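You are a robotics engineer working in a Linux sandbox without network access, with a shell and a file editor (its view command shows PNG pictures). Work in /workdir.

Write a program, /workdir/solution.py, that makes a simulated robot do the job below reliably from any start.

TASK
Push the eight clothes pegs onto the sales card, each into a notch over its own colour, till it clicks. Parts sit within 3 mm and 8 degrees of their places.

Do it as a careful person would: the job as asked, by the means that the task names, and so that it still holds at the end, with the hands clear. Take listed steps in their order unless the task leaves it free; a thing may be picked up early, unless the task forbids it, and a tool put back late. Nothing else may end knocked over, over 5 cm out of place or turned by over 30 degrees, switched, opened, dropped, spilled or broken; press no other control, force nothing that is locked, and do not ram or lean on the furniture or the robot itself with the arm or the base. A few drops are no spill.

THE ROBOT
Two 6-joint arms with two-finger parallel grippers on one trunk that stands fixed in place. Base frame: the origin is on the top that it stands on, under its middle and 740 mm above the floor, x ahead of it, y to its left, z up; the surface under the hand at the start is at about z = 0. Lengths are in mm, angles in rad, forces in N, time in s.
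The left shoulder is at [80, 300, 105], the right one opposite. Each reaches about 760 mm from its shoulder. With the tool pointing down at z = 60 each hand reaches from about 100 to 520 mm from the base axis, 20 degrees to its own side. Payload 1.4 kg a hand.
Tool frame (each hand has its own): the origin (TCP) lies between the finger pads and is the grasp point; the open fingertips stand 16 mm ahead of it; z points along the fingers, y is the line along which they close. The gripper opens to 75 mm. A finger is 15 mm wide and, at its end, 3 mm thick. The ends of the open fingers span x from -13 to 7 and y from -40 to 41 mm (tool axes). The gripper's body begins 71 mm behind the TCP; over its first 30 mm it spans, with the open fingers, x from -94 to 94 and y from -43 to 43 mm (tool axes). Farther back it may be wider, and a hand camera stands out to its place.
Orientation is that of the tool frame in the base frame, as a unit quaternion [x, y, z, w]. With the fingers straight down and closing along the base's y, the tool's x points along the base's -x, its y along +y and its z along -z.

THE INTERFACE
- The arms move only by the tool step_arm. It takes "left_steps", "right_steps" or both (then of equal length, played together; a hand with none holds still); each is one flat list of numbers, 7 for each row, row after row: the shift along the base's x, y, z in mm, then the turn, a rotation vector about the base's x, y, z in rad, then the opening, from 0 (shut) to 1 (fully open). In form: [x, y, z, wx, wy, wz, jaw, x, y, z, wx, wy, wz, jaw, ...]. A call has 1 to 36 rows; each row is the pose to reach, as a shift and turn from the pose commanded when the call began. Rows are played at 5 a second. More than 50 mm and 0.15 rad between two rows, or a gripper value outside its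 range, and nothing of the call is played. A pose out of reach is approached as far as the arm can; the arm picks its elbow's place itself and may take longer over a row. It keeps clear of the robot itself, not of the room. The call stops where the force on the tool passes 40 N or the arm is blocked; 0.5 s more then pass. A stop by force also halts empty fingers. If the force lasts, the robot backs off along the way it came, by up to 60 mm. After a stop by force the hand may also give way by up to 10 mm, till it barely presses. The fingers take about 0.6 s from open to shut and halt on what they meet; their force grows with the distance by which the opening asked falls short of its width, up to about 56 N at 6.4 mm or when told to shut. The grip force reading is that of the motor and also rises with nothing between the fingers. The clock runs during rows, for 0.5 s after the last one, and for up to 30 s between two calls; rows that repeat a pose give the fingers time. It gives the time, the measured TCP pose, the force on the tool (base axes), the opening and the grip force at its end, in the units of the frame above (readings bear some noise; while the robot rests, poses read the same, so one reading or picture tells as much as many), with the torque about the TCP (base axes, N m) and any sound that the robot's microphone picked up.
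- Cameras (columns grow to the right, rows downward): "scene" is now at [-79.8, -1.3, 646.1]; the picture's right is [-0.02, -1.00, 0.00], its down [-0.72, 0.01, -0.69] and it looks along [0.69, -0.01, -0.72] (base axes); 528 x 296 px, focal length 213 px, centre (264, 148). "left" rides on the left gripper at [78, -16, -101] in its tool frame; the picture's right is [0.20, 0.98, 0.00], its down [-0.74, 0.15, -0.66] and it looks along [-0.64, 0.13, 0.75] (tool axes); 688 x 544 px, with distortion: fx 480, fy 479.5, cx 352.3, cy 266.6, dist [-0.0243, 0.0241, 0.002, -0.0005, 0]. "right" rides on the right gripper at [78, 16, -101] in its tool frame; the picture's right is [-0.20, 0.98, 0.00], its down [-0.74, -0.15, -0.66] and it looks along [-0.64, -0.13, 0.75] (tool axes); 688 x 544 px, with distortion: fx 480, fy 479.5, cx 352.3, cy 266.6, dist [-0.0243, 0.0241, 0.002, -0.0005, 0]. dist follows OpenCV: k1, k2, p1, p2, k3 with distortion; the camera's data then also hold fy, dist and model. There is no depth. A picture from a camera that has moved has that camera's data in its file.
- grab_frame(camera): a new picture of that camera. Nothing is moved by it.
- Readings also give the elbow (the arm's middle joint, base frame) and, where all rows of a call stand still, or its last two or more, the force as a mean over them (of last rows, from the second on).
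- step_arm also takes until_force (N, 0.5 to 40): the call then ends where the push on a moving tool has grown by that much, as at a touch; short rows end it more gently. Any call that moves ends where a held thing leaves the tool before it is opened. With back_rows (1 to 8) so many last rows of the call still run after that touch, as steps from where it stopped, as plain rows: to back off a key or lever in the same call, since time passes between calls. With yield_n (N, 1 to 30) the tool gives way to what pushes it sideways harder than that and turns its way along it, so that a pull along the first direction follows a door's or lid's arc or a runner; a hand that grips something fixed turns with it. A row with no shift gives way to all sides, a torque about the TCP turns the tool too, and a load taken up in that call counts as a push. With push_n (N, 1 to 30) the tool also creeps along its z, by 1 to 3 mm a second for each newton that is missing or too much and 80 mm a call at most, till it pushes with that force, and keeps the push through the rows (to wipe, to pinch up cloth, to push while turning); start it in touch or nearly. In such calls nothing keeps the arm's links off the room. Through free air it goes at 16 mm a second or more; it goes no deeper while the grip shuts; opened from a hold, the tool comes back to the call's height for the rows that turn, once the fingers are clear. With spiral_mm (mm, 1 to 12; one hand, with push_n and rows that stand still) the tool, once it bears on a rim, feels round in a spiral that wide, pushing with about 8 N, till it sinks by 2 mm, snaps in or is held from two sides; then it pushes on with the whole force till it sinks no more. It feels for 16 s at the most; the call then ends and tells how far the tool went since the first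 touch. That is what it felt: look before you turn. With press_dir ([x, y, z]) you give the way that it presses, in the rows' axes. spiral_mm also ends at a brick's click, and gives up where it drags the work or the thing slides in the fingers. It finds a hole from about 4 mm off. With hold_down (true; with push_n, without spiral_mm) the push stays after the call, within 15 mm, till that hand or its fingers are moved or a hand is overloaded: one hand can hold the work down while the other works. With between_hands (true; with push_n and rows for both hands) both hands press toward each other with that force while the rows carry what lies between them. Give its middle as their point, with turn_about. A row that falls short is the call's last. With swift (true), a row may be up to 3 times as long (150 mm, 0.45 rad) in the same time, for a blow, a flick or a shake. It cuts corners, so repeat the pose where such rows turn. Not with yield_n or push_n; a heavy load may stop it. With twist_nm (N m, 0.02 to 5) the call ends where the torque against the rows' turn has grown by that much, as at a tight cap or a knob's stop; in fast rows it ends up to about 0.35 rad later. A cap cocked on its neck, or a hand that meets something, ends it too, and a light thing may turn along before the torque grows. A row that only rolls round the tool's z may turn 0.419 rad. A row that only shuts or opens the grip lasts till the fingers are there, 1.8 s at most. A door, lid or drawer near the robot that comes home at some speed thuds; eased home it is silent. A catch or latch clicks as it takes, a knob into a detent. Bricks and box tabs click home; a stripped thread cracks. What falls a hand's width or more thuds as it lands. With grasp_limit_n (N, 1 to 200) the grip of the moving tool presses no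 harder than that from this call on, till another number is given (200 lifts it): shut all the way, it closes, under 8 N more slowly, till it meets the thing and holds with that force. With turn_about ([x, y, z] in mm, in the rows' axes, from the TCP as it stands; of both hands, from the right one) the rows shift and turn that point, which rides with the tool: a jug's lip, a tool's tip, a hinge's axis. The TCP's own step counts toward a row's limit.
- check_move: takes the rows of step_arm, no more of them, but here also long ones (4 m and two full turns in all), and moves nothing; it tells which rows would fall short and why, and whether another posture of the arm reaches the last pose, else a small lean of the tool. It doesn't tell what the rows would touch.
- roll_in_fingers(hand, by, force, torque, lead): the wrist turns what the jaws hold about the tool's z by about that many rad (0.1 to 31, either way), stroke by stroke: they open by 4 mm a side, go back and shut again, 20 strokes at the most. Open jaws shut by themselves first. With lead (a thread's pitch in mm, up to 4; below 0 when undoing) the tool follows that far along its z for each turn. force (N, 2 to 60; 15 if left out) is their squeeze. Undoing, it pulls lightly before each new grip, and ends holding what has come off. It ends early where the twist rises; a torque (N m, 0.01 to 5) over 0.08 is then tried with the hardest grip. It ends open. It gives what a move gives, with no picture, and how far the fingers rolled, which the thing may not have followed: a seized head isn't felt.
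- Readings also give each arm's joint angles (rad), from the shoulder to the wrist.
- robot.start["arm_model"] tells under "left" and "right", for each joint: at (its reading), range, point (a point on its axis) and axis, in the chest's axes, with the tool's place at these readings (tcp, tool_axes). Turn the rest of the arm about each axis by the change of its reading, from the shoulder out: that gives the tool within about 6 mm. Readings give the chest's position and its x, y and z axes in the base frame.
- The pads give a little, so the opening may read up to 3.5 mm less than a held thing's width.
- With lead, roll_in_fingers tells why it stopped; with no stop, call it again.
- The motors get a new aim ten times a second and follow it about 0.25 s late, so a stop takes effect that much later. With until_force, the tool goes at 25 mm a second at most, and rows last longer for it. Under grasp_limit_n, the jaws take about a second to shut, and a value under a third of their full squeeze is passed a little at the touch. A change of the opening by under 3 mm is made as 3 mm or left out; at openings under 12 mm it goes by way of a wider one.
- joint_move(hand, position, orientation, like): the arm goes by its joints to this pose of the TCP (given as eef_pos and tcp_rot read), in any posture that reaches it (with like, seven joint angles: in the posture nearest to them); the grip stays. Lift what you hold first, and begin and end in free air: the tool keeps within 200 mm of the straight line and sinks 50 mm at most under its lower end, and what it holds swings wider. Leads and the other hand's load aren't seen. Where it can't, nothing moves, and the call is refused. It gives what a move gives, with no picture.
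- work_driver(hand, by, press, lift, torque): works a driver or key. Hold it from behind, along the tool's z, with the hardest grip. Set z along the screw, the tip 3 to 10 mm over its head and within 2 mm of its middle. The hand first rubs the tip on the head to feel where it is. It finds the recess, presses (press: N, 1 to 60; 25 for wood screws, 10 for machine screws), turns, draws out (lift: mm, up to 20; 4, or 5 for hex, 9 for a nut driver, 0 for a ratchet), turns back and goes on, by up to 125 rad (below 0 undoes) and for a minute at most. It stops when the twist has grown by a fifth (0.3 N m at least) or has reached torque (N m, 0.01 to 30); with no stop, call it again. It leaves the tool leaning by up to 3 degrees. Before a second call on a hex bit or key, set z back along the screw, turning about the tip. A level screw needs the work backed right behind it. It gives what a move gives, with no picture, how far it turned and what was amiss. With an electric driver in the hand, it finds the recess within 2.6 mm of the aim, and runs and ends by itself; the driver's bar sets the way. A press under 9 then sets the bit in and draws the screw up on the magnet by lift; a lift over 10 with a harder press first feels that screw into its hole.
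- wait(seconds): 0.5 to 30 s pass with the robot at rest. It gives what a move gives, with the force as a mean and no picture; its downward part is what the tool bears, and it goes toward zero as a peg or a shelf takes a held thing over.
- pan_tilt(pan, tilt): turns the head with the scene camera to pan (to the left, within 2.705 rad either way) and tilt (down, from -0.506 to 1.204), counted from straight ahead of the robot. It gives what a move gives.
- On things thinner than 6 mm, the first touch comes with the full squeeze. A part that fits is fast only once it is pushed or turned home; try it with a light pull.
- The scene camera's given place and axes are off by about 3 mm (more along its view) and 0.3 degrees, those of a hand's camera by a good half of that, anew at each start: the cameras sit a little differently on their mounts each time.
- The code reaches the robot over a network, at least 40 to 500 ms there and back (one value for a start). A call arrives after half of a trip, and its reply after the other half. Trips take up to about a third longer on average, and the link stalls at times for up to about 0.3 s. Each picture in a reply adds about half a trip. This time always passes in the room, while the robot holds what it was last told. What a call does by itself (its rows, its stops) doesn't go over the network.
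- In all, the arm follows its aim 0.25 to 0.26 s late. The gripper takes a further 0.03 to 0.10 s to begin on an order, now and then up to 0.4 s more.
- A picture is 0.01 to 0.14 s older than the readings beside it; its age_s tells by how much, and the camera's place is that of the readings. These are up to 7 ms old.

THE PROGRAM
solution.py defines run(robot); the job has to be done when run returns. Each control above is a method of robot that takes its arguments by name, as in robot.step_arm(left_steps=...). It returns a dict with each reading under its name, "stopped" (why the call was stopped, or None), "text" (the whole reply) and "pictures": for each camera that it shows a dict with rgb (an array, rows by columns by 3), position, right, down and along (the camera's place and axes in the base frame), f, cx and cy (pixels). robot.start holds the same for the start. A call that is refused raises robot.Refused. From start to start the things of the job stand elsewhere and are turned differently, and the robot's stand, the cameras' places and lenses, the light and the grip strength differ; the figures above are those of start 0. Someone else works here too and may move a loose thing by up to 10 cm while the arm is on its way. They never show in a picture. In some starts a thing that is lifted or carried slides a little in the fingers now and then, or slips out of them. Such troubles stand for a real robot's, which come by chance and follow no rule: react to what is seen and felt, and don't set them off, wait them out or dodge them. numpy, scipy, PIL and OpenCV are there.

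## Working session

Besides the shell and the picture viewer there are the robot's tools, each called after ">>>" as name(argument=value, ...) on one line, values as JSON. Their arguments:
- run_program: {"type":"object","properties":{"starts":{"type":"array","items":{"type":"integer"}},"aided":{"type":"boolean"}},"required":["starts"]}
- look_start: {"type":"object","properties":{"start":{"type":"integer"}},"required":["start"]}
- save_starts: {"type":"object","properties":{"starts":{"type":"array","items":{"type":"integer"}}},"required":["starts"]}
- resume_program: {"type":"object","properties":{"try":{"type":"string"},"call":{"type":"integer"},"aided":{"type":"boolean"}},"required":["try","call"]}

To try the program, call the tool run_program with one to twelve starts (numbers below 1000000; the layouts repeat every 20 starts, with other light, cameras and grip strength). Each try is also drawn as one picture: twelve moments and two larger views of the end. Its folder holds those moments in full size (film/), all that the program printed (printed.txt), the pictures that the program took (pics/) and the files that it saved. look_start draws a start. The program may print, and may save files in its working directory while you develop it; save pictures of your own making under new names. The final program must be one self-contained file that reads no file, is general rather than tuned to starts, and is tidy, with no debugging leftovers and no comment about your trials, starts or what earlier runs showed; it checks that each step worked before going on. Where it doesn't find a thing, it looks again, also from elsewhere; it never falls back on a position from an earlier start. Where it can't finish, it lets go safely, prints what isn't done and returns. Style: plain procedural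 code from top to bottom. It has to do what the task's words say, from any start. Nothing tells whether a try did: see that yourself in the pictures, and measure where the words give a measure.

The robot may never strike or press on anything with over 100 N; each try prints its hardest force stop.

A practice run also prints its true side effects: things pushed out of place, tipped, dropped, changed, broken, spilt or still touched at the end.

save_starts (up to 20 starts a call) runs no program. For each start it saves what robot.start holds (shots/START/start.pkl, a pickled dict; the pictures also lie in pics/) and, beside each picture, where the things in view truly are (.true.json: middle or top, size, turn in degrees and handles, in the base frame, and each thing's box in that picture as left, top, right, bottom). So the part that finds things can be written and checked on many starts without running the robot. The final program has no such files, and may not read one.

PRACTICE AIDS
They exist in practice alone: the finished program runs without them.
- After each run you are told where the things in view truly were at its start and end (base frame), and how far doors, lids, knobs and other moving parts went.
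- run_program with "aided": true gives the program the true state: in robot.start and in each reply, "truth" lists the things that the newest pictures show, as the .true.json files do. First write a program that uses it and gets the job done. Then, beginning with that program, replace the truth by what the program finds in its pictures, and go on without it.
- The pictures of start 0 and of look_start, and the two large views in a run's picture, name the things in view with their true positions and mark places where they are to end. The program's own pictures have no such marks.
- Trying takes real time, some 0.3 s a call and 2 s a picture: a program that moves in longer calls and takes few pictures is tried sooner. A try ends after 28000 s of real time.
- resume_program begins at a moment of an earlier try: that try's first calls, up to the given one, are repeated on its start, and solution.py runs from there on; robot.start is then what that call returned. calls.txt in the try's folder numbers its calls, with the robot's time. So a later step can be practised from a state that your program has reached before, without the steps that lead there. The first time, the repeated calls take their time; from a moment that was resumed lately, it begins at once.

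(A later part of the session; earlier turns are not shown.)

>>> run_program(starts=[0], aided=true)

```text
start 0: the program ran to its end; ended at 29 s after 17 calls; force stops 0; side effects: none; picture: runs/003_start0/film.png
truly, at the start (base frame, mm): clothes peg middle [240.0, 234.0, 42.0], turned -90.0 degrees; clothes peg middle [240.0, -192.0, 42.0], turned -90.0 degrees; clothes peg middle [240.0, 318.0, 42.0], turned -90.0 degrees; clothes peg middle [240.0, -318.0, 42.0], turned -90.0 degrees; clothes peg middle [240.0, 276.0, 42.0], turned -90.0 degrees; clothes peg middle [240.0, 192.0, 42.0], turned -90.0 degrees; clothes peg middle [240.0, -276.0, 42.0], turned -90.0 degrees; clothes peg middle [240.0, -234.0, 42.0], turned -90.0 degrees; leaflet middle [538.0, -126.0, 133.0], turned -82.0 degrees; sales card carton middle [630.0, -520.0, 70.0], turned -93.0 degrees; sales card middle [260.0, 0.0, 55.0], turned -90.0 degrees
truly, at the end (base frame, mm): clothes peg middle [240.0, 234.0, 42.0], turned -90.0 degrees; clothes peg middle [240.0, -192.0, 42.0], turned -90.0 degrees; clothes peg middle [240.0, 318.0, 42.0], turned -90.0 degrees; clothes peg middle [240.0, -318.0, 42.0], turned -90.0 degrees; clothes peg middle [240.0, 276.0, 42.0], turned -90.0 degrees; clothes peg middle [240.0, 192.0, 42.0], turned -90.0 degrees; clothes peg middle [240.0, -276.0, 42.0], turned -90.0 degrees; clothes peg middle [240.0, -234.0, 42.0], turned -90.0 degrees; sales card middle [260.0, 0.0, 55.0], turned -90.0 degrees; leaflet middle [538.0, -126.0, 133.0], turned -82.0 degrees

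right_gripper_force: 0.1
right_joint angles: [0.007, 0.466, 0.0, 1.286, 1.428, 1.567, 0.005]
right_elbow: [199.0, -298.9, 340.9]
left joints allow a turn about the tool's z of: [2.269, -1.92]
chest position: [0.1, 0.0, 105.1]
chest axes: [[1.0, 0.0, 0.0], [0.0, 1.0, 0.0], [0.0, 0.0, 1.0]]
head pan, tilt: [-0.016, 0.81]
dict_keys(['stopped', 'text', 'time_s', 'left_eef_pos', 'left_tcp_rot', 'left_force', 'left_mean force', 'left_moment', 'left_grip_width', 'left_gripper_force', 'left_joint angles', 'left_elbow', 'right_eef_pos', 'right_tcp_rot', 'right_force', 'right_mean force', 'right_moment', 'right_grip_width', 'right_gripper_force', 'right_joint angles', 'right_elbow', "left joints allow a turn about the tool's z of", 'chest position', 'chest axes', 'head pan, tilt', 'truth', 'pictures'])
left to [240, 255, 140] -> [238.0, 255.2, 140.4] [-0.002, 1.0, 0.002, -0.004] [1.2, -0.1, 2.1] None [] 3.7
left to [240, 234, 110] -> [240.5, 234.6, 111.7] [-0.001, 1.0, -0.002, 0.003] [1.1, -0.9, 0.8] None [] 5.2
left to [240, 234, 110] -> [239.1, 233.6, 108.6] [0.0, 1.0, 0.001, -0.001] [-0.5, 0.1, 0.5] None [] 6.5
left to [240, 234, 200] -> [239.5, 234.7, 176.6] [-0.001, 1.0, 0.001, 0.001] [-0.2, -0.7, -0.3] None [] 8.0
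left to [260, 40, 200] -> [243.6, 197.0, 179.0] [0.001, 1.0, -0.002, 0.003] [-0.4, 0.8, -0.7] None [] 9.1
left to [260, 40, 160] -> [259.7, 39.9, 161.2] [0.001, 1.0, -0.006, 0.002] [-0.7, 1.5, -0.9] None [] 11.4
left to [230, 40, 135] -> [230.9, 40.6, 133.1] [-0.002, 1.0, 0.01, -0.004] [1.3, -1.0, -0.2] None [] 12.9
left to [230, 40, 200] -> [231.0, 40.1, 168.4] [-0.001, 1.0, 0.001, 0.002] [1.0, -0.9, 1.3] None [] 14.0
left to [260, 250, 200] -> [243.3, 127.1, 179.2] [-0.002, 1.0, 0.003, 0.003] [-1.0, 0.9, -1.9] None [] 15.5
right to [300, -300, 200] -> [330.8, -298.7, 171.8] [-0.001, 1.0, 0.002, -0.005] [2.3, 0.0, 0.4] None [] 17.0
right to [240, -255, 140] -> [238.9, -254.5, 142.7] [-0.002, 1.0, 0.0, -0.004] [0.7, -0.9, 1.0] None [] 18.9
right to [240, -255, 140] -> [240.5, -256.4, 139.7] [-0.702, 0.712, 0.001, 0.006] [1.5, 1.1, 1.2] None [] 22.8
right to [240, -320, 120] -> [238.5, -318.3, 120.1] [0.711, -0.703, -0.002, 0.001] [0.3, 0.4, 0.9] None [] 24.4
right to [240, -255, 200] -> [240.8, -280.7, 166.9] [0.708, -0.707, -0.002, -0.002] [0.7, -0.3, 0.2] None [] 25.7
right to [260, -100, 170] -> [258.9, -99.9, 171.4] [0.708, -0.706, -0.003, -0.001] [-0.7, -1.8, -1.2] None [] 28.2
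dict_keys(['stopped', 'text', 'taken', 'truth', 'pictures'])
taken
```

```bash
cd /workdir; cat runs/003_start0/printed.txt | head -60; cat runs/003_start0/calls.txt | cut -c1-200; ls -R runs/003_start0
```

```text
left to [300, 255, 170] -> [302.1, 254.8, 169.9] [0.003, 1.0, -0.002, 0.001] [0.8, 0.2, 0.5] None [] 2.0
time_s: 2.0
left_eef_pos: [302.1, 254.8, 169.9]
left_tcp_rot: [0.003, 1.0, -0.002, 0.001]
left_force: [0.8, 0.2, 0.5]
left_mean force: [2.24, 0.25, 1.15]
left_moment: [-0.02, 0.0, -0.01]
left_grip_width: 75.1
left_gripper_force: 0.1
left_joint angles: [0.155, 0.077, 0.0, 1.567, 1.496, 1.567, 0.15]
left_elbow: [100.0, 294.0, 368.0]
right_eef_pos: [397.7, -296.7, 117.2]
right_tcp_rot: [-0.001, 1.0, 0.002, -0.019]
right_force: [-1.0, -0.4, 0.3]
right_mean force: [-0.34, 0.0, -0.04]
right_moment: [0.0, -0.03, 0.0]
right_grip_width: 75.1
right_gripper_force: 0.1
right_joint angles: [0.007, 0.466, 0.0, 1.286, 1.428, 1.567, 0.005]
right_elbow: [199.0, -298.9, 340.9]
left joints allow a turn about the tool's z of: [2.269, -1.92]
chest position: [0.1, 0.0, 105.1]
chest axes: [[1.0, 0.0, 0.0], [0.0, 1.0, 0.0], [0.0, 0.0, 1.0]]
head pan, tilt: [-0.016, 0.81]
dict_keys(['stopped', 'text', 'time_s', 'left_eef_pos', 'left_tcp_rot', 'left_force', 'left_mean force', 'left_moment', 'left_grip_width', 'left_gripper_force', 'left_joint angles', 'left_elbow', 'right_eef_pos', 'right_tcp_rot', 'right_force', 'right_mean force', 'right_moment', 'right_grip_width', 'right_gripper_force', 'right_joint angles', 'right_elbow', "left joints allow a turn about the tool's z of", 'chest position', 'chest axes', 'head pan, tilt', 'truth', 'pictures'])
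left to [240, 255, 140] -> [238.0, 255.2, 140.4] [-0.002, 1.0, 0.002, -0.004] [1.2, -0.1, 2.1] None [] 3.7
left to [240, 234, 110] -> [240.5, 234.6, 111.7] [-0.001, 1.0, -0.002, 0.003] [1.1, -0.9, 0.8] None [] 5.2
left to [240, 234, 110] -> [239.1, 233.6, 108.6] [0.0, 1.0, 0.001, -0.001] [-0.5, 0.1, 0.5] None [] 6.5
left to [240, 234, 200] -> [239.5, 234.7, 176.6] [-0.001, 1.0, 0.001, 0.001] [-0.2, -0.7, -0.3] None [] 8.0
left to [260, 40, 200] -> [243.6, 197.0, 179.0] [0.001, 1.0, -0.002, 0.003] [-0.4, 0.8, -0.7] None [] 9.1
left to [260, 40, 160] -> [259.7, 39.9, 161.2] [0.001, 1.0, -0.006, 0.002] [-0.7, 1.5, -0.9] None [] 11.4
left to [230, 40, 135] -> [230.9, 40.6, 133.1] [-0.002, 1.0, 0.01, -0.004] [1.3, -1.0, -0.2] None [] 12.9
left to [230, 40, 200] -> [231.0, 40.1, 168.4] [-0.001, 1.0, 0.001, 0.002] [1.0, -0.9, 1.3] None [] 14.0
left to [260, 250, 200] -> [243.3, 127.1, 179.2] [-0.002, 1.0, 0.003, 0.003] [-1.0, 0.9, -1.9] None [] 15.5
right to [300, -300, 200] -> [330.8, -298.7, 171.8] [-0.001, 1.0, 0.002, -0.005] [2.3, 0.0, 0.4] None [] 17.0
right to [240, -255, 140] -> [238.9, -254.5, 142.7] [-0.002, 1.0, 0.0, -0.004] [0.7, -0.9, 1.0] None [] 18.9
right to [240, -255, 140] -> [240.5, -256.4, 139.7] [-0.702, 0.712, 0.001, 0.006] [1.5, 1.1, 1.2] None [] 22.8
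right to [240, -320, 120] -> [238.5, -318.3, 120.1] [0.711, -0.703, -0.002, 0.001] [0.3, 0.4, 0.9] None [] 24.4
right to [240, -255, 200] -> [240.8, -280.7, 166.9] [0.708, -0.707, -0.002, -0.002] [0.7, -0.3, 0.2] None [] 25.7
right to [260, -100, 170] -> [258.9, -99.9, 171.4] [0.708, -0.706, -0.003, -0.001] [-0.7, -1.8, -1.2] None [] 28.2
dict_keys(['stopped', 'text', 'taken', 'truth', 'pictures'])
taken
1 2.0 s step_arm
2 3.7 s step_arm
3 5.2 s step_arm
4 6.5 s step_arm
5 8.0 s step_arm
6 9.1 s step_arm
7 11.4 s step_arm
8 12.9 s step_arm
9 14.0 s step_arm
10 15.5 s step_arm
11 17.0 s step_arm
12 18.9 s step_arm
13 22.8 s step_arm
14 24.4 s step_arm
15 25.7 s step_arm
16 28.2 s step_arm
17 28.4 s grab_frame
runs/003_start0:
calls.txt
film
film.png
log.pkl
pics
printed.txt
solution.py

runs/003_start0/film:
00_0s.png
01_5s.png
02_5s.png
03_11s.png
04_17s.png
05_17s.png
06_23s.png
07_23s.png
08_28s.png
09_28s.png
10_28s.png
11_29s.png

runs/003_start0/pics:
000_left.json
000_left.png
000_right.json
000_right.png
000_scene.json
000_scene.png
022_scene.json
022_scene.png
```

View /workdir/runs/003_start0/film.png

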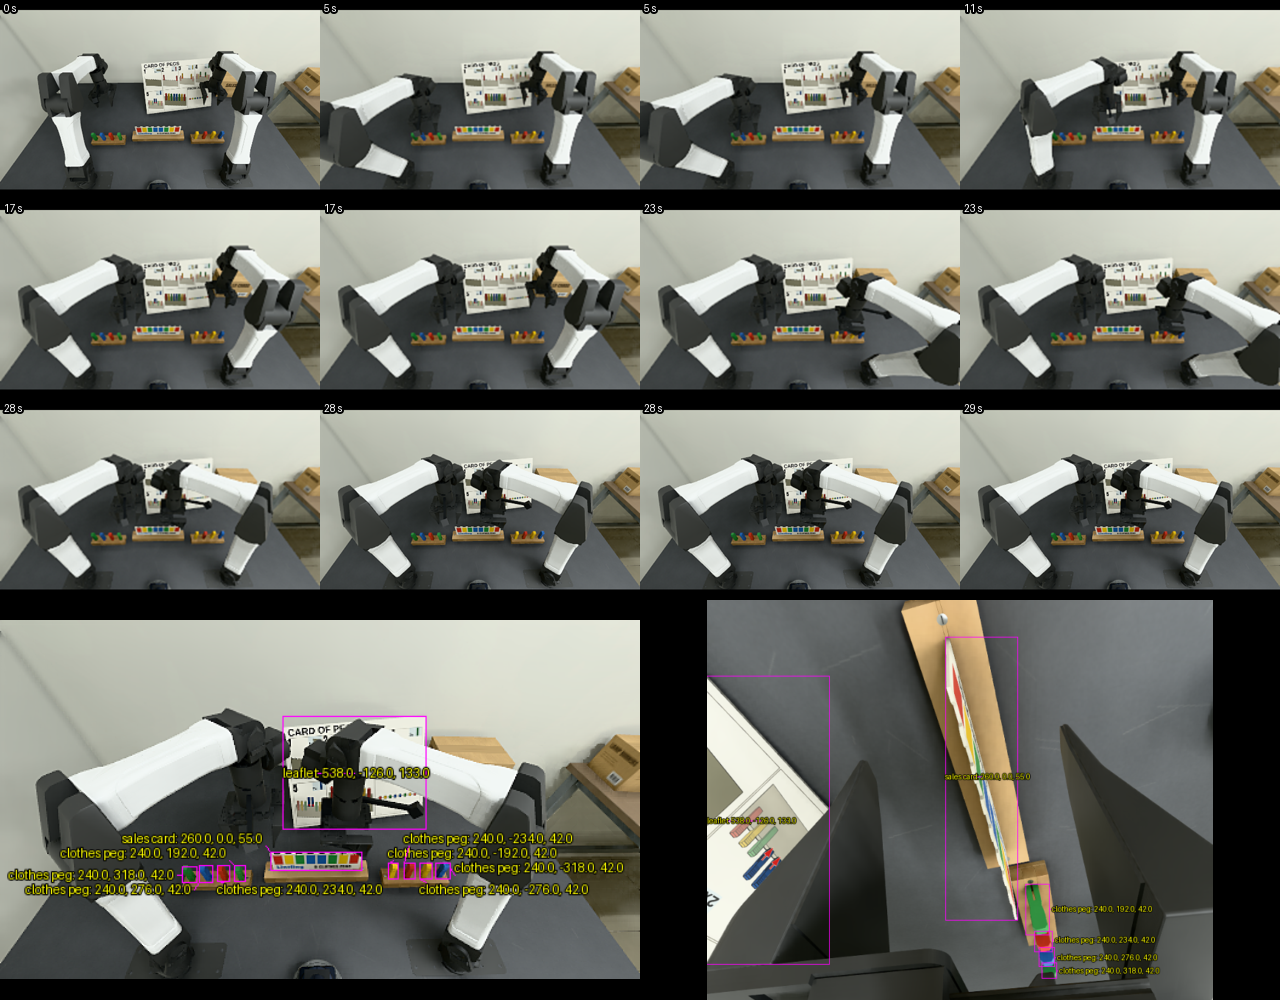

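```bash
cd /workdir; cat > dev/kin.py <<'E'
import numpy as np, pickle
from scipy.spatial.transform import Rotation as Rot
from scipy.optimize import least_squares
S=pickle.load(open('/workdir/shots/0/start.pkl','rb'))
CH=np.array(S['chest position'])
def fk(m,q,chest=CH,frames=False):
    R=np.eye(3);t=np.zeros(3);pts=[];axs=[]
    for a,p,q0,qi in zip(m['axis'],m['point'],m['at'],q):
        a=np.array(a,float);p=np.array(p,float)
        pts.append(R@p+t+chest);axs.append(R@a)
        if np.linalg.norm(a)<.5: continue
        Ri=Rot.from_rotvec(a/np.linalg.norm(a)*(qi-q0)).as_matrix()
        t=R@(p-Ri@p)+t;R=R@Ri
    P=R@np.array(m['tcp'])+t+chest; Rt=R@np.array(m['tool_axes']).T
    return (P,Rt,np.array(pts),np.array(axs)) if frames else (P,Rt)
IDX=[0,1,3,4,5,6]
def ik(m,P,R,q0=None):
    q0=np.array(m['at'] if q0 is None else q0,float)
    def f(x):
        q=q0.copy();q[IDX]=x
        p,r=fk(m,q)
        return np.r_[p-P,200*Rot.from_matrix(r@R.T).as_rotvec()]
    s=least_squares(f,q0[IDX])
    q=q0.copy();q[IDX]=s.x
    rg=np.array(m['range'])
    marg=np.minimum(q-rg[:,0],rg[:,1]-q)[IDX]
    return q,np.linalg.norm(s.fun),marg
DOWN=Rot.from_quat([0,1,0,0])
def tilt(deg,yaw=0): return (Rot.from_euler('z',yaw,degrees=True)*Rot.from_euler('y',-deg,degrees=True)*DOWN).as_matrix()
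if __name__=='__main__':
    log=pickle.load(open('/workdir/runs/003_start0/log.pkl','rb'))
    for r in log:
        for h in ('left','right'):
            p,R=fk(S['arm_model'][h],r[h+'_joint angles'])
            print(h,np.round(p-r[h+'_eef_pos'],1),np.round(np.degrees((Rot.from_matrix(R)*Rot.from_quat(r[h+'_tcp_rot']).inv()).as_rotvec()),2),end='  ')
        print()
    m=S['arm_model']['left']
    np.set_printoptions(precision=2,suppress=True,linewidth=200)
    print(tilt(30)[:,2])
    for t in (0,15,25,35,45):
        print('tilt',t)
        for P in [(190,92,68),(190,218,68),(190,368,68),(190,218,130),(190,218,190),(290,42,68),(290,368,68),(290,368,190),(210,-6,190),(210,-194,190),(310,-244,190),(310,-244,120),(310,0,190),(210,144,190),(210,144,120)]:
            q,e,mg=ik(m,np.array(P,float),tilt(t))
            print('  ',P,q[IDX],round(e,2),'margin',mg.min().round(2),mg.argmin())
E
python dev/kin.py
```

```text
left [-0.2  0.1  0. ] [-0.    0.06  0.06]  right [-0.4 -0.1  0.3] [-0.03  0.03 -0.01]  
left [-0.1  0.3  0. ] [-0.01 -0.01 -0.06]  right [-0.4 -0.1  0.3] [-0.03  0.03 -0.01]  
left [ 0.3  0.1 -0.1] [ 0.1  -0.13 -0.11]  right [-0.4 -0.1  0.3] [-0.03  0.03 -0.01]  
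left [0.3 0.2 0.2] [ 0.05 -0.01  0.  ]  right [-0.4 -0.1  0.3] [-0.03  0.03 -0.01]  
left [0.  0.4 0.1] [0.01 0.11 0.  ]  right [-0.4 -0.   0.3] [-0.03  0.03 -0.01]  
left [ 0.1 -0.1  0.1] [0.   0.1  0.12]  right [-0.4 -0.1  0.3] [-0.03  0.03 -0.01]  
left [-0.1  0.2  0. ] [ 0.02  0.14 -0.  ]  right [-0.4 -0.1  0.3] [-0.03  0.03 -0.01]  
left [ 0.3 -0.1  0.1] [-0.1   0.02 -0.  ]  right [-0.4 -0.1  0.3] [-0.03  0.03 -0.01]  
left [0.1 0.1 0.4] [-0.11 -0.    0.  ]  right [-0.4 -0.1  0.3] [-0.03  0.03 -0.01]  
left [ 0.2 -0.1 -0.2] [-0.11 -0.02  0.  ]  right [-0.4 -0.1  0.3] [-0.03  0.03 -0.01]  
left [ 0.3  0.  -0.2] [-0.11 -0.02  0.  ]  right [ 0.3 -0.1  0.4] [-0.01 -0.09 -0.01]  
left [ 0.3  0.  -0.2] [-0.11 -0.02  0.  ]  right [-0.1 -0.3 -0.1] [-0.1  -0.04 -0.01]  
left [ 0.3  0.  -0.2] [-0.11 -0.02  0.  ]  right [ 0.4 -0.1  0.1] [-0.11 -0.04  0.01]  
left [ 0.3  0.  -0.2] [-0.11 -0.02  0.  ]  right [-0.2 -0.3 -0.1] [-0.01  0.02 -0.07]  
left [ 0.3 -0.1 -0.2] [-0.11 -0.02  0.  ]  right [0.3 0.1 0.6] [ 0.   -0.1  -0.13]  
left [ 0.3  0.  -0.2] [-0.11 -0.02  0.  ]  right [-0.1 -0.2 -0.2] [-0.17  0.07 -0.04]  
[ 0.5   0.   -0.87]
tilt 0
   (190, 92, 68) [0.87 0.02 2.03 1.09 1.57 0.87] 0.0 margin 0.45 3
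   (190, 218, 68) [ 0.44 -0.29  2.3   1.13  1.57  0.44] 0.0 margin 0.4 3
   (190, 368, 68) [-0.37 -0.31  2.31  1.14  1.57 -0.37] 0.0 margin 0.4 3
   (190, 218, 130) [ 0.44 -0.31  2.06  1.38  1.57  0.44] 0.0 margin 0.15 3
   (190, 218, 190) [ 0.44 -0.27  1.8   1.61  1.57  0.44] 0.0 margin -0.08 3
   (290, 42, 68) [0.76 0.42 1.55 1.18 1.57 0.76] 0.0 margin 0.36 3
   (290, 368, 68) [-0.24  0.07  1.99  1.09  1.57 -0.24] 0.0 margin 0.45 3
   (290, 368, 190) [-0.24  0.07  1.5   1.58  1.57 -0.24] 0.0 margin -0.04 3
   (210, -6, 190) [1.01 0.4  1.07 1.66 1.57 1.01] 0.0 margin -0.13 3
   (210, -194, 190) [1.19 0.96 0.24 1.72 1.55 1.23] 61.54 margin -0.19 3
   (310, -244, 190) [1.07 1.01 0.24 1.48 1.54 1.14] 109.83 margin 0.06 3
   (310, -244, 120) [1.07 1.12 0.24 1.44 1.55 1.13] 88.18 margin 0.09 3
   (310, 0, 190) [0.8  0.84 0.35 1.96 1.57 0.8 ] 0.0 margin -0.42 3
   (210, 144, 190) [ 0.68 -0.06  1.62  1.58  1.57  0.68] 0.0 margin -0.04 3
   (210, 144, 120) [ 0.68 -0.09  1.93  1.3   1.57  0.68] 0.0 margin 0.24 3
tilt 15
   (190, 92, 68) [ 1.01 -0.12  2.15  0.97  1.79  1.  ] 0.0 margin 0.56 3
   (190, 218, 68) [ 0.57 -0.54  2.43  1.03  1.71  0.55] 0.0 margin 0.51 3
   (190, 368, 68) [-0.48 -0.57  2.44  1.04  1.45 -0.47] 0.0 margin 0.5 3
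   (190, 218, 130) [ 0.57 -0.52  2.17  1.27  1.71  0.55] 0.0 margin 0.27 3
   (190, 218, 190) [ 0.57 -0.46  1.9   1.48  1.71  0.55] 0.0 margin 0.05 3
   (290, 42, 68) [0.84 0.25 1.76 0.96 1.77 0.83] 0.0 margin 0.57 3
   (290, 368, 68) [-0.29 -0.17  2.2   0.87  1.5  -0.28] 0.0 margin 0.67 3
   (290, 368, 190) [-0.29 -0.16  1.7   1.35  1.5  -0.28] 0.0 margin 0.18 3
   (210, -6, 190) [1.12 0.27 1.23 1.52 1.81 1.1 ] 0.0 margin 0.02 3
   (210, -194, 190) [1.27 0.94 0.24 1.69 1.82 1.25] 50.96 margin -0.15 3
   (310, -244, 190) [1.14 1.   0.24 1.43 1.8  1.1 ] 93.34 margin 0.11 3
   (310, -244, 120) [1.14 1.11 0.24 1.4  1.8  1.1 ] 71.4 margin 0.14 3
   (310, 0, 190) [0.88 0.49 0.92 1.56 1.77 0.86] 0.0 margin -0.02 3
   (210, 144, 190) [ 0.81 -0.23  1.75  1.44  1.76  0.79] 0.0 margin 0.1 3
   (210, 144, 120) [ 0.81 -0.27  2.06  1.17  1.76  0.79] 0.0 margin 0.37 3
tilt 25
   (190, 92, 68) [ 1.12 -0.19  2.22  0.91  1.96  1.09] 0.0 margin 0.62 3
   (190, 218, 68) [ 0.69 -0.69  2.51  0.98  1.84  0.64] 0.0 margin 0.55 2
   (190, 368, 68) [-0.6  -0.74  2.53  0.99  1.33 -0.55] 0.0 margin 0.53 2
   (190, 218, 130) [ 0.69 -0.66  2.25  1.21  1.84  0.64] 0.0 margin 0.33 3
   (190, 218, 190) [ 0.69 -0.59  1.97  1.41  1.84  0.64] 0.0 margin 0.13 3
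   (290, 42, 68) [0.91 0.15 1.89 0.82 1.91 0.86] 0.0 margin 0.71 3
   (290, 368, 68) [-0.33 -0.33  2.34  0.72  1.43 -0.3 ] 0.0 margin 0.71 2
   (290, 368, 190) [-0.33 -0.31  1.84  1.2   1.43 -0.3 ] 0.0 margin 0.34 3
   (210, -6, 190) [1.2  0.2  1.33 1.44 1.98 1.16] 0.0 margin 0.1 3
   (210, -194, 190) [1.33 0.94 0.24 1.67 2.   1.26] 43.31 margin -0.14 3
   (310, -244, 190) [1.19 1.   0.24 1.39 1.98 1.07] 81.42 margin 0.15 3
   (310, -244, 120) [1.19 1.11 0.24 1.36 1.97 1.09] 59.86 margin 0.17 3
   (310, 0, 190) [0.94 0.36 1.14 1.38 1.92 0.89] 0.0 margin 0.16 3
   (210, 144, 190) [ 0.92 -0.33  1.83  1.36  1.91  0.87] 0.0 margin 0.18 3
   (210, 144, 120) [ 0.92 -0.37  2.15  1.09  1.91  0.87] 0.0 margin 0.44 3
tilt 35
   (190, 92, 68) [ 1.24 -0.24  2.29  0.87  2.15  1.18] 0.0 margin 0.67 3
   (190, 218, 68) [ 0.86 -0.83  2.59  0.95  2.02  0.76] 0.0 margin 0.47 2
   (190, 368, 68) [-0.77 -0.9   2.61  0.96  1.16 -0.67] 0.0 margin 0.45 2
   (190, 218, 130) [ 0.86 -0.78  2.33  1.17  2.02  0.76] 0.0 margin 0.37 3
   (190, 218, 190) [ 0.86 -0.7   2.05  1.36  2.02  0.76] 0.0 margin 0.18 3
   (290, 42, 68) [0.99 0.08 2.02 0.68 2.07 0.89] 0.0 margin 0.85 3
   (290, 368, 68) [-0.38 -0.49  2.49  0.57  1.36 -0.32] 0.0 margin 0.57 2
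   (290, 368, 190) [-0.38 -0.46  1.98  1.04  1.36 -0.32] 0.0 margin 0.49 3
   (210, -6, 190) [1.28 0.15 1.43 1.37 2.15 1.22] 0.0 margin 0.17 3
   (210, -194, 190) [1.39 0.95 0.24 1.66 2.18 1.28] 35.4 margin -0.13 3
   (310, -244, 190) [1.23 1.01 0.24 1.34 2.15 1.03] 68.92 margin 0.19 3
   (310, -244, 120) [1.23 1.12 0.24 1.32 2.14 1.07] 48.21 margin 0.21 2
   (310, 0, 190) [1.01 0.25 1.33 1.21 2.08 0.91] 0.0 margin 0.33 3
   (210, 144, 190) [ 1.05 -0.41  1.92  1.29  2.09  0.95] 0.0 margin 0.25 3
   (210, 144, 120) [ 1.05 -0.46  2.23  1.03  2.09  0.95] 0.0 margin 0.51 3
tilt 45
   (190, 92, 68) [ 1.37 -0.25  2.35  0.84  2.34  1.28] 0.0 margin 0.7 3
   (190, 218, 68) [ 1.08 -0.92  2.66  0.97  2.25  0.93] 0.0 margin 0.4 2
   (190, 368, 68) [-1.   -1.01  2.68  0.98  0.93 -0.84] 0.0 margin 0.38 2
   (190, 218, 130) [ 1.08 -0.87  2.4   1.17  2.25  0.93] 0.0 margin 0.36 3
   (190, 218, 190) [ 1.08 -0.77  2.13  1.35  2.25  0.93] 0.0 margin 0.18 3
   (290, 42, 68) [1.06 0.02 2.14 0.53 2.24 0.9 ] 0.0 margin 0.87 4
   (290, 368, 68) [-0.44 -0.65  2.63  0.42  1.26 -0.32] 0.0 margin 0.42 2
   (290, 368, 190) [-0.44 -0.62  2.13  0.89  1.26 -0.32] 0.0 margin 0.65 3
   (210, -6, 190) [1.37 0.11 1.53 1.3  2.34 1.29] 0.0 margin 0.23 3
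   (210, -194, 190) [1.44 0.97 0.24 1.65 2.36 1.3 ] 27.43 margin -0.12 3
   (310, -244, 190) [1.28 1.03 0.24 1.29 2.32 0.99] 55.92 margin 0.21 2
   (310, -244, 120) [1.28 1.14 0.24 1.28 2.31 1.06] 36.55 margin 0.21 2
   (310, 0, 190) [1.07 0.15 1.5  1.04 2.24 0.91] 0.0 margin 0.49 3
   (210, 144, 190) [ 1.18 -0.47  2.01  1.24  2.29  1.05] 0.0 margin 0.29 3
   (210, 144, 120) [ 1.18 -0.51  2.31  0.98  2.29  1.05] 0.0 margin 0.55 3
```

```bash
cd /workdir; cat > dev/explore_head.py <<'E'
import numpy as np, pickle
from scipy.spatial.transform import Rotation as Rot
DOWN=Rot.from_quat([0,1,0,0])
def tilt(deg,yaw=0): return Rot.from_euler('z',yaw,degrees=True)*Rot.from_euler('y',-deg,degrees=True)*DOWN
st={};log=[]
def go(h,p,R=DOWN,jaw=1.0,hold=2,step=30,**kw):
    robot=st['robot']
    r=st['r']
    d=np.array(p,float)-r[h+'_eef_pos']
    w=(R*Rot.from_quat(r[h+'_tcp_rot']).inv()).as_rotvec()
    n=int(max(1,np.ceil(np.linalg.norm(d)/step),np.ceil(np.linalg.norm(w)/0.12)))
    rows=[]
    for i in list(range(1,n+1))+[n]*hold:
        rows+=list(d*i/n)+list(w*i/n)+[jaw]
    r=robot.step_arm(**{h+'_steps':[float(x) for x in rows]},**kw)
    st['r']=r
    print(h,'to',p,'->',r[h+'_eef_pos'],r[h+'_tcp_rot'],r[h+'_force'],r[h+'_grip_width'],r[h+'_gripper_force'],r['stopped'],r['time_s'])
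    return r
def pic(c):
    g=st['robot'].grab_frame(camera=c)
    log.append((c,st['r'],g))
    print('pic',len(log)-1,c)
    pickle.dump(log,open('log.pkl','wb'))
    return g
E
cat dev/explore_head.py - > solution.py <<'E'
def run(robot):
    st['r']=robot.start; st['robot']=robot
    go('left',[260,255,150],tilt(25)); pic('left')
    go('left',[225,255,115],tilt(25)); pic('left')
    go('left',[240,234,110],tilt(25)); pic('left')
    go('left',[240,234,190],tilt(25))
    go('left',[260,40,190],tilt(25)); pic('left')
    go('left',[260,40,150],tilt(25)); pic('left')
    go('left',[230,10,120],tilt(25)); pic('left')
    go('left',[200,10,100],tilt(30)); pic('left')
    go('left',[230,10,170],tilt(25))
    go('left',[260,250,170],tilt(25))
    go('right',[300,-300,160],tilt(10))
    go('right',[240,-330,120],tilt(10,90)); pic('right')
    go('right',[240,-330,100],tilt(25,90)); pic('right')
    go('right',[240,-330,160],tilt(25,90))
    go('right',[260,-90,160],tilt(25,90)); pic('right')
    go('right',[260,-90,130],tilt(25,90)); pic('right')
    pic('scene')
E
```

```text
(no output)
```

>>> run_program(starts=[0], aided=true)

```text
start 0: the program ran to its end; ended at 35 s after 28 calls; force stops 0; side effects: none; picture: runs/004_start0/film.png
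truly, at the start (base frame, mm): clothes peg middle [240.0, 234.0, 42.0], turned -90.0 degrees; clothes peg middle [240.0, -192.0, 42.0], turned -90.0 degrees; clothes peg middle [240.0, 318.0, 42.0], turned -90.0 degrees; clothes peg middle [240.0, -318.0, 42.0], turned -90.0 degrees; clothes peg middle [240.0, 276.0, 42.0], turned -90.0 degrees; clothes peg middle [240.0, 192.0, 42.0], turned -90.0 degrees; clothes peg middle [240.0, -276.0, 42.0], turned -90.0 degrees; clothes peg middle [240.0, -234.0, 42.0], turned -90.0 degrees; leaflet middle [538.0, -126.0, 133.0], turned -82.0 degrees; sales card carton middle [630.0, -520.0, 70.0], turned -93.0 degrees; sales card middle [260.0, 0.0, 55.0], turned -90.0 degrees
truly, at the end (base frame, mm): clothes peg middle [240.0, 234.0, 42.0], turned -90.0 degrees; clothes peg middle [240.0, -192.0, 42.0], turned -90.0 degrees; clothes peg middle [240.0, 318.0, 42.0], turned -90.0 degrees; clothes peg middle [240.0, -318.0, 42.0], turned -90.0 degrees; clothes peg middle [240.0, 276.0, 42.0], turned -90.0 degrees; clothes peg middle [240.0, 192.0, 42.0], turned -90.0 degrees; clothes peg middle [240.0, -276.0, 42.0], turned -90.0 degrees; clothes peg middle [240.0, -234.0, 42.0], turned -90.0 degrees; sales card middle [260.0, 0.0, 55.0], turned -90.0 degrees; leaflet middle [538.0, -126.0, 133.0], turned -82.0 degrees
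left to [260, 255, 150] -> [260.5, 255.6, 150.5] [0.0, 0.977, -0.002, 0.215] [0.5, 0.5, 0.7] 75.1 0.1 None 2.1
pic 0 left
left to [225, 255, 115] -> [223.7, 254.1, 115.4] [0.001, 0.977, 0.001, 0.214] [0.7, 0.5, 1.1] 75.1 0.0 None 3.9
pic 1 left
left to [240, 234, 110] -> [238.6, 234.7, 107.9] [0.003, 0.976, 0.001, 0.217] [0.3, 0.5, -0.4] 75.1 0.0 None 5.4
pic 2 left
left to [240, 234, 190] -> [241.8, 233.0, 189.6] [-0.002, 0.976, 0.001, 0.22] [0.6, 1.4, -1.4] 75.1 0.1 None 7.4
left to [260, 40, 190] -> [259.4, 42.3, 191.9] [-0.003, 0.977, -0.003, 0.215] [-0.3, 1.2, -0.9] 75.1 0.1 None 10.0
pic 3 left
left to [260, 40, 150] -> [260.5, 38.2, 149.5] [0.0, 0.976, 0.003, 0.216] [0.7, -0.7, 0.3] 75.1 0.0 None 11.7
pic 4 left
left to [230, 10, 120] -> [230.5, 11.0, 122.5] [0.0, 0.976, -0.002, 0.216] [-0.2, 3.1, -2.1] 75.1 0.0 None 13.5
pic 5 left
left to [200, 10, 100] -> [200.1, 9.7, 97.1] [0.002, 0.966, 0.003, 0.257] [1.6, -0.9, 1.1] 75.1 0.1 None 15.3
pic 6 left
left to [230, 10, 170] -> [229.5, 9.6, 170.8] [-0.003, 0.975, -0.003, 0.222] [-1.2, 0.7, -0.4] 75.1 0.0 None 17.3
left to [260, 250, 170] -> [261.1, 249.6, 170.6] [0.001, 0.977, 0.001, 0.215] [0.2, 0.0, 0.3] 75.1 0.0 None 20.2
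right to [300, -300, 160] -> [301.2, -299.3, 159.7] [0.0, 0.996, 0.001, 0.086] [0.7, 0.2, -0.2] 75.1 0.1 None 22.1
right to [240, -330, 120] -> [240.1, -330.0, 120.4] [0.705, -0.704, -0.058, -0.064] [1.2, -0.7, 1.7] 75.1 0.1 None 26.0
pic 7 right
right to [240, -330, 100] -> [238.6, -331.1, 100.0] [0.691, -0.69, -0.154, -0.151] [-0.4, 0.3, -0.5] 75.1 0.0 None 27.9
pic 8 right
right to [240, -330, 160] -> [238.9, -330.3, 127.8] [0.691, -0.69, -0.155, -0.15] [-0.7, -0.1, -1.5] 75.1 0.1 None 29.3
right to [260, -90, 160] -> [260.3, -90.0, 161.9] [-0.689, 0.692, 0.152, 0.153] [0.6, -1.0, -1.2] 75.1 0.0 None 32.2
pic 9 right
right to [260, -90, 130] -> [260.9, -89.2, 130.9] [0.691, -0.69, -0.153, -0.153] [0.8, 0.2, 0.7] 75.1 0.0 None 34.0
pic 10 right
pic 11 scene
```

```bash
cd /workdir; ls runs/004_start0/pics; python - <<'E'
import pickle,cv2,numpy as np
log=pickle.load(open('/workdir/runs/004_start0/log.pkl','rb'))
ims=[g['pictures'][c]['rgb'][:,:,::-1] for c,r,g in log]
cv2.imwrite('/tmp/a.png',np.vstack([np.hstack([ims[0],ims[2]]),np.hstack([ims[3],ims[4]])]))
cv2.imwrite('/tmp/b.png',np.vstack([np.hstack([ims[5],ims[6]]),np.hstack([ims[7],ims[10]])]))
print(log[4][2]['truth'])
E
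```

```text
000_left.json
000_left.png
000_right.json
000_right.png
000_scene.json
000_scene.png
002_left.json
002_left.png
004_left.json
004_left.png
007_left.json
007_left.png
010_left.json
010_left.png
013_left.json
013_left.png
015_left.json
015_left.png
017_left.json
017_left.png
024_right.json
024_right.png
026_right.json
026_right.png
030_right.json
030_right.png
032_right.json
032_right.png
033_scene.json
033_scene.png
[{'name': 'clothes peg', 'centre': [240.0, 234.0, 42.0], 'size': [12.0, 16.0, 72.0], 'yaw': -90.0, 'tilt': 0, 'foot_top_z': [6.0, 78.0]}, {'name': 'clothes peg', 'centre': [240.0, -192.0, 42.0], 'size': [12.0, 16.0, 72.0], 'yaw': -90.0, 'tilt': 0, 'foot_top_z': [6.0, 78.0]}, {'name': 'clothes peg', 'centre': [240.0, 318.0, 42.0], 'size': [12.0, 16.0, 72.0], 'yaw': -90.0, 'tilt': 0, 'foot_top_z': [6.0, 78.0]}, {'name': 'clothes peg', 'centre': [240.0, -318.0, 42.0], 'size': [12.0, 16.0, 72.0], 'yaw': -90.0, 'tilt': 0, 'foot_top_z': [6.0, 78.0]}, {'name': 'clothes peg', 'centre': [240.0, 276.0, 42.0], 'size': [12.0, 16.0, 72.0], 'yaw': -90.0, 'tilt': 0, 'foot_top_z': [6.0, 78.0]}, {'name': 'clothes peg', 'centre': [240.0, 192.0, 42.0], 'size': [12.0, 16.0, 72.0], 'yaw': -90.0, 'tilt': 0, 'foot_top_z': [6.0, 78.0]}, {'name': 'clothes peg', 'centre': [240.0, -276.0, 42.0], 'size': [12.0, 16.0, 72.0], 'yaw': -90.0, 'tilt': 0, 'foot_top_z': [6.0, 78.0]}, {'name': 'clothes peg', 'centre': [240.0, -234.0, 42.0], 'size': [12.0, 16.0, 72.0], 'yaw': -90.0, 'tilt': 0, 'foot_top_z': [6.0, 78.0]}, {'name': 'sales card', 'centre': [260.0, 0.0, 55.0], 'size': [224.0, 2.0, 98.0], 'yaw': -90.0, 'tilt': 0, 'foot_top_z': [6.0, 104.0]}, {'name': 'leaflet', 'centre': [538.0, -126.0, 133.0], 'size': [420.0, 193.0, 265.0], 'yaw': -82.0, 'tilt': 0, 'foot_top_z': [0.0, 265.0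]}, {'name': 'sales card carton', 'centre': [630.0, -520.0, 70.0], 'size': [220.0, 150.0, 140.0], 'yaw': -93.0, 'tilt': 0, 'foot_top_z': [0.0, 140.0]}]
```

View /tmp/a.png

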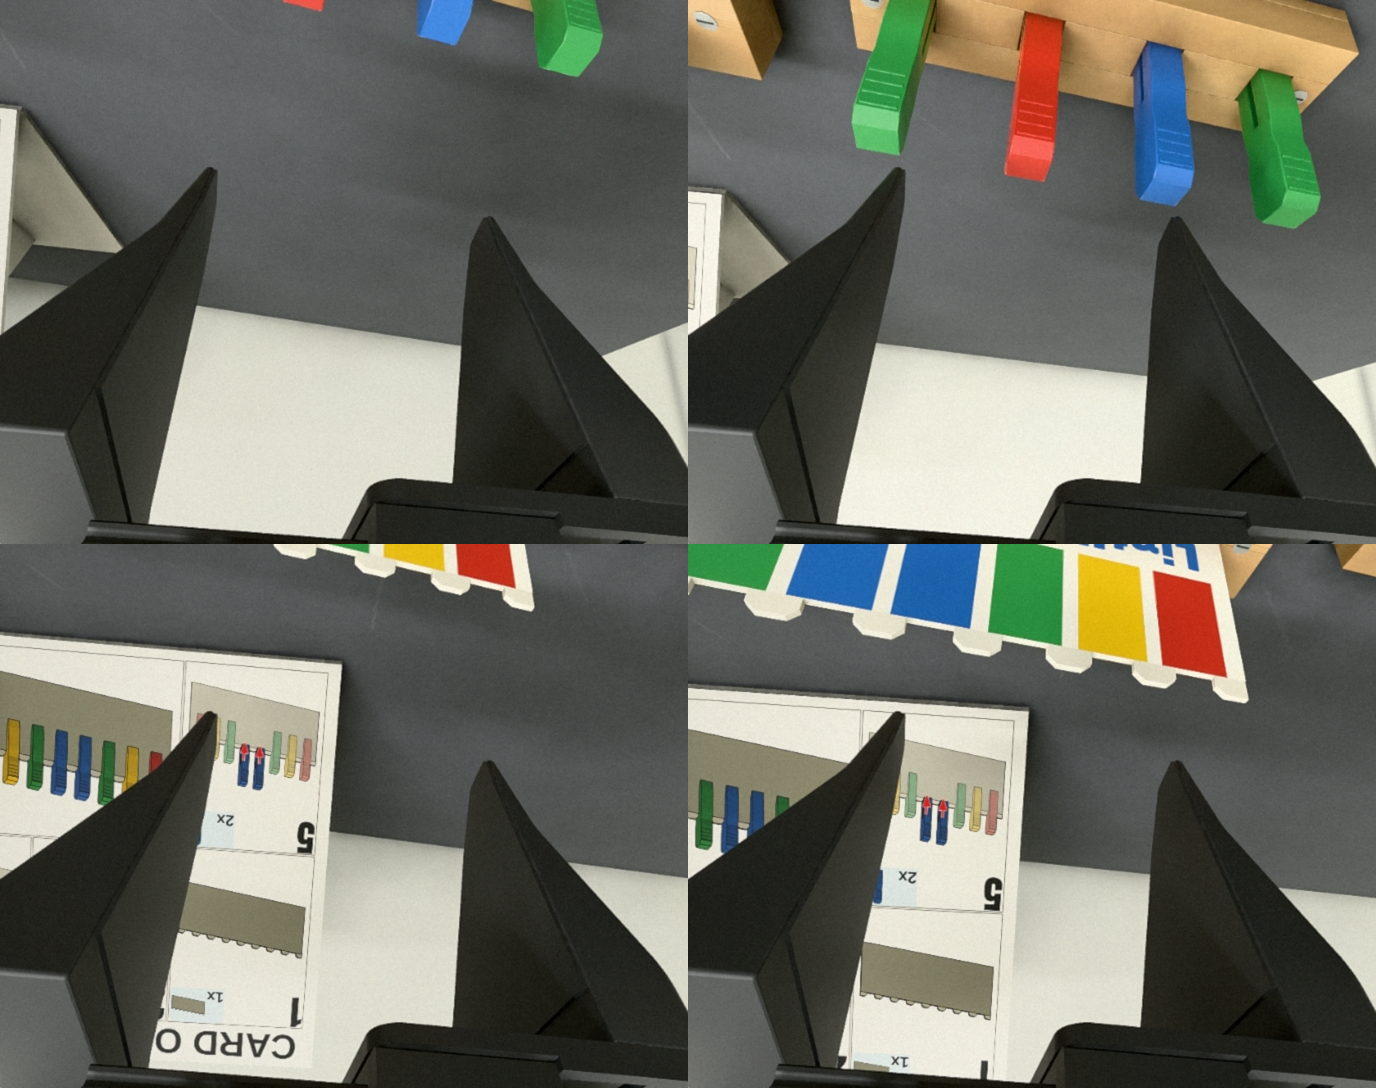

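View /tmp/b.png

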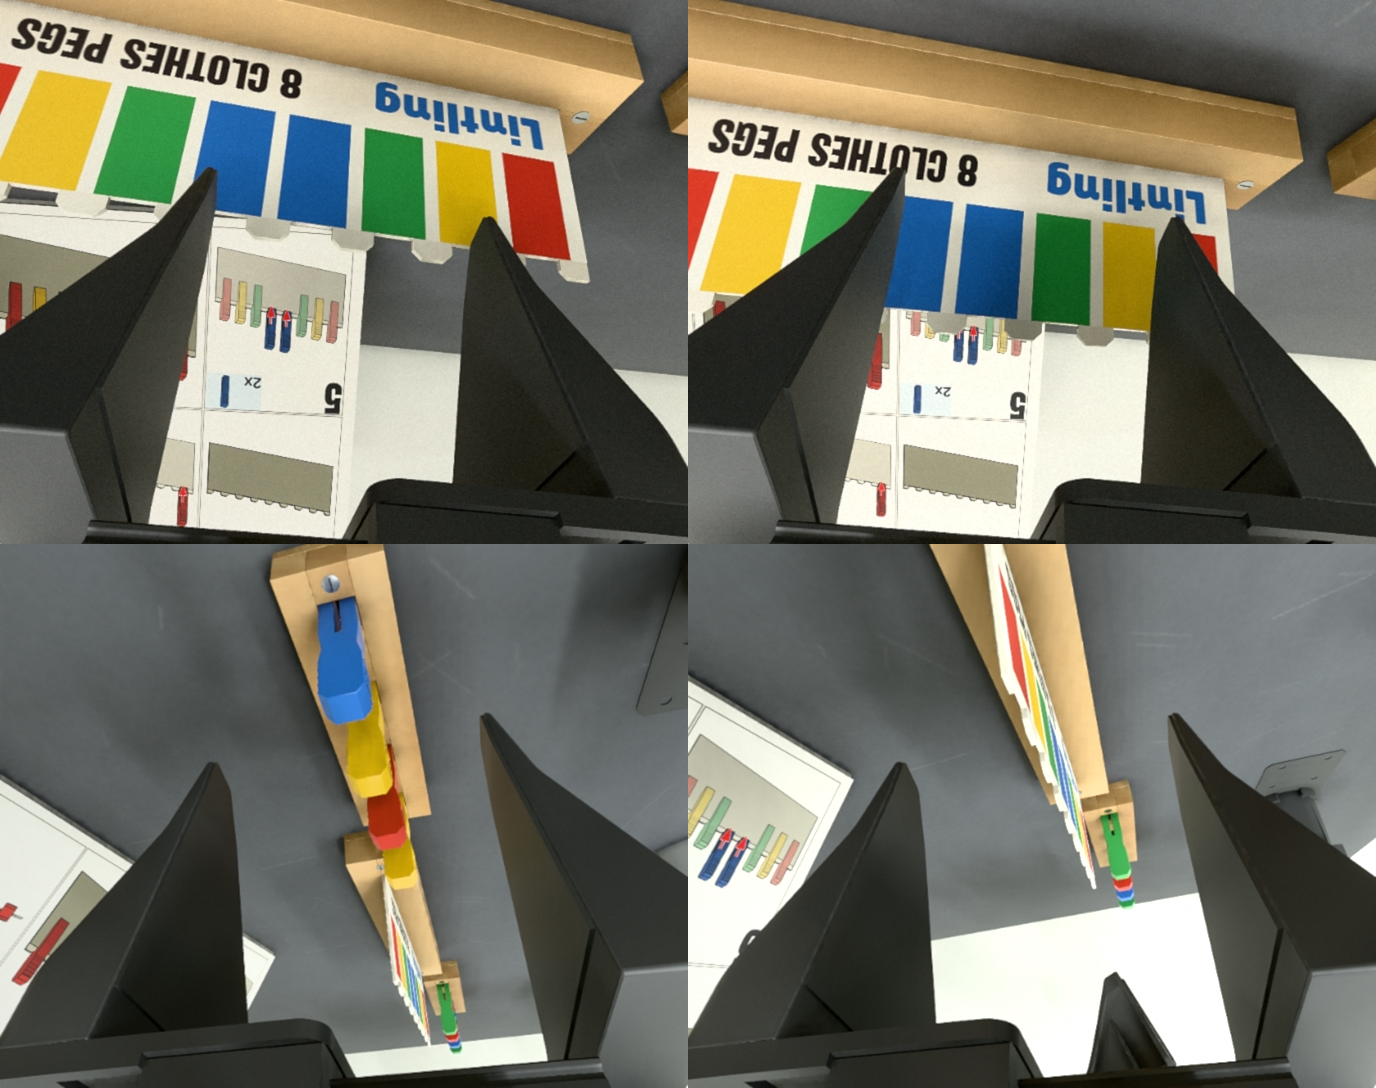

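```bash
cd /workdir; cat > dev/cam.py <<'E'
import numpy as np, cv2, pickle
from scipy.spatial.transform import Rotation as Rot
from scipy.optimize import least_squares
np.set_printoptions(precision=2,suppress=True,linewidth=200)
def intr(p):
    K=np.array([[p['f'],0,p['cx']],[0,p.get('fy',p['f']),p['cy']],[0,0,1.]])
    return K,np.array(p.get('dist',np.zeros(5)),float)
def campose(p):
    R=Rot.from_matrix(np.array([p['right'],p['down'],p['along']]).T).as_matrix()
    return R,np.array(p['position'],float)
def proj(p,R,t,X):
    K,d=intr(p)
    Xc=(np.atleast_2d(X)-t)@R
    return cv2.projectPoints(Xc.astype(float),np.zeros(3),np.zeros(3),K,d)[0][:,0]
def ray(p,R,uv):
    K,d=intr(p)
    n=cv2.undistortPoints(np.array(uv,float).reshape(-1,1,2),K,d)[:,0]
    return np.c_[n,np.ones(len(n))]@R.T
E
python - <<'E'
import sys; sys.path.insert(0,'/workdir/dev')
from cam import *
log=pickle.load(open('/workdir/runs/004_start0/log.pkl','rb'))
for i in (2,4,5,6,7):
    c,r,g=log[i];p=g['pictures'][c]
    print(i,[(t['name'][:5],t['centre'],t['box']) for t in g['truth'] if 'box' in t])
import json
print(open('/workdir/runs/004_start0/pics/015_left.json').read())
im=log[5][2]['pictures']['left']['rgb'][:,:,::-1]
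cv2.imwrite('/tmp/a.png',cv2.resize(im[90:300,330:660],None,fx=4,fy=4,interpolation=cv2.INTER_CUBIC)[::-1,::-1])
im=log[7][2]['pictures']['right']['rgb'][:,:,::-1]
a=cv2.resize(im[20:240,270:430],None,fx=4,fy=4,interpolation=cv2.INTER_CUBIC)[::-1,::-1]
im=log[2][2]['pictures']['left']['rgb'][:,:,::-1]
b=cv2.resize(im[20:240,420:660],None,fx=4,fy=4,interpolation=cv2.INTER_CUBIC)[::-1,::-1]
cv2.imwrite('/tmp/b.png',np.hstack([a,b]))
E
```

```text
2 []
4 []
5 []
6 []
7 []
{"position": [117.1, -4.8, 180.9], "right": [-0.183, 0.9792, -0.0878], "down": [0.3926, 0.1547, 0.9066], "along": [0.9013, 0.1314, -0.4128], "f": 480.0, "cx": 352.3, "cy": 266.6, "fy": 479.5, "dist": [-0.0243, 0.0241, 0.002, -0.0005, 0], "model": "radial", "age_s": 0.11}
```

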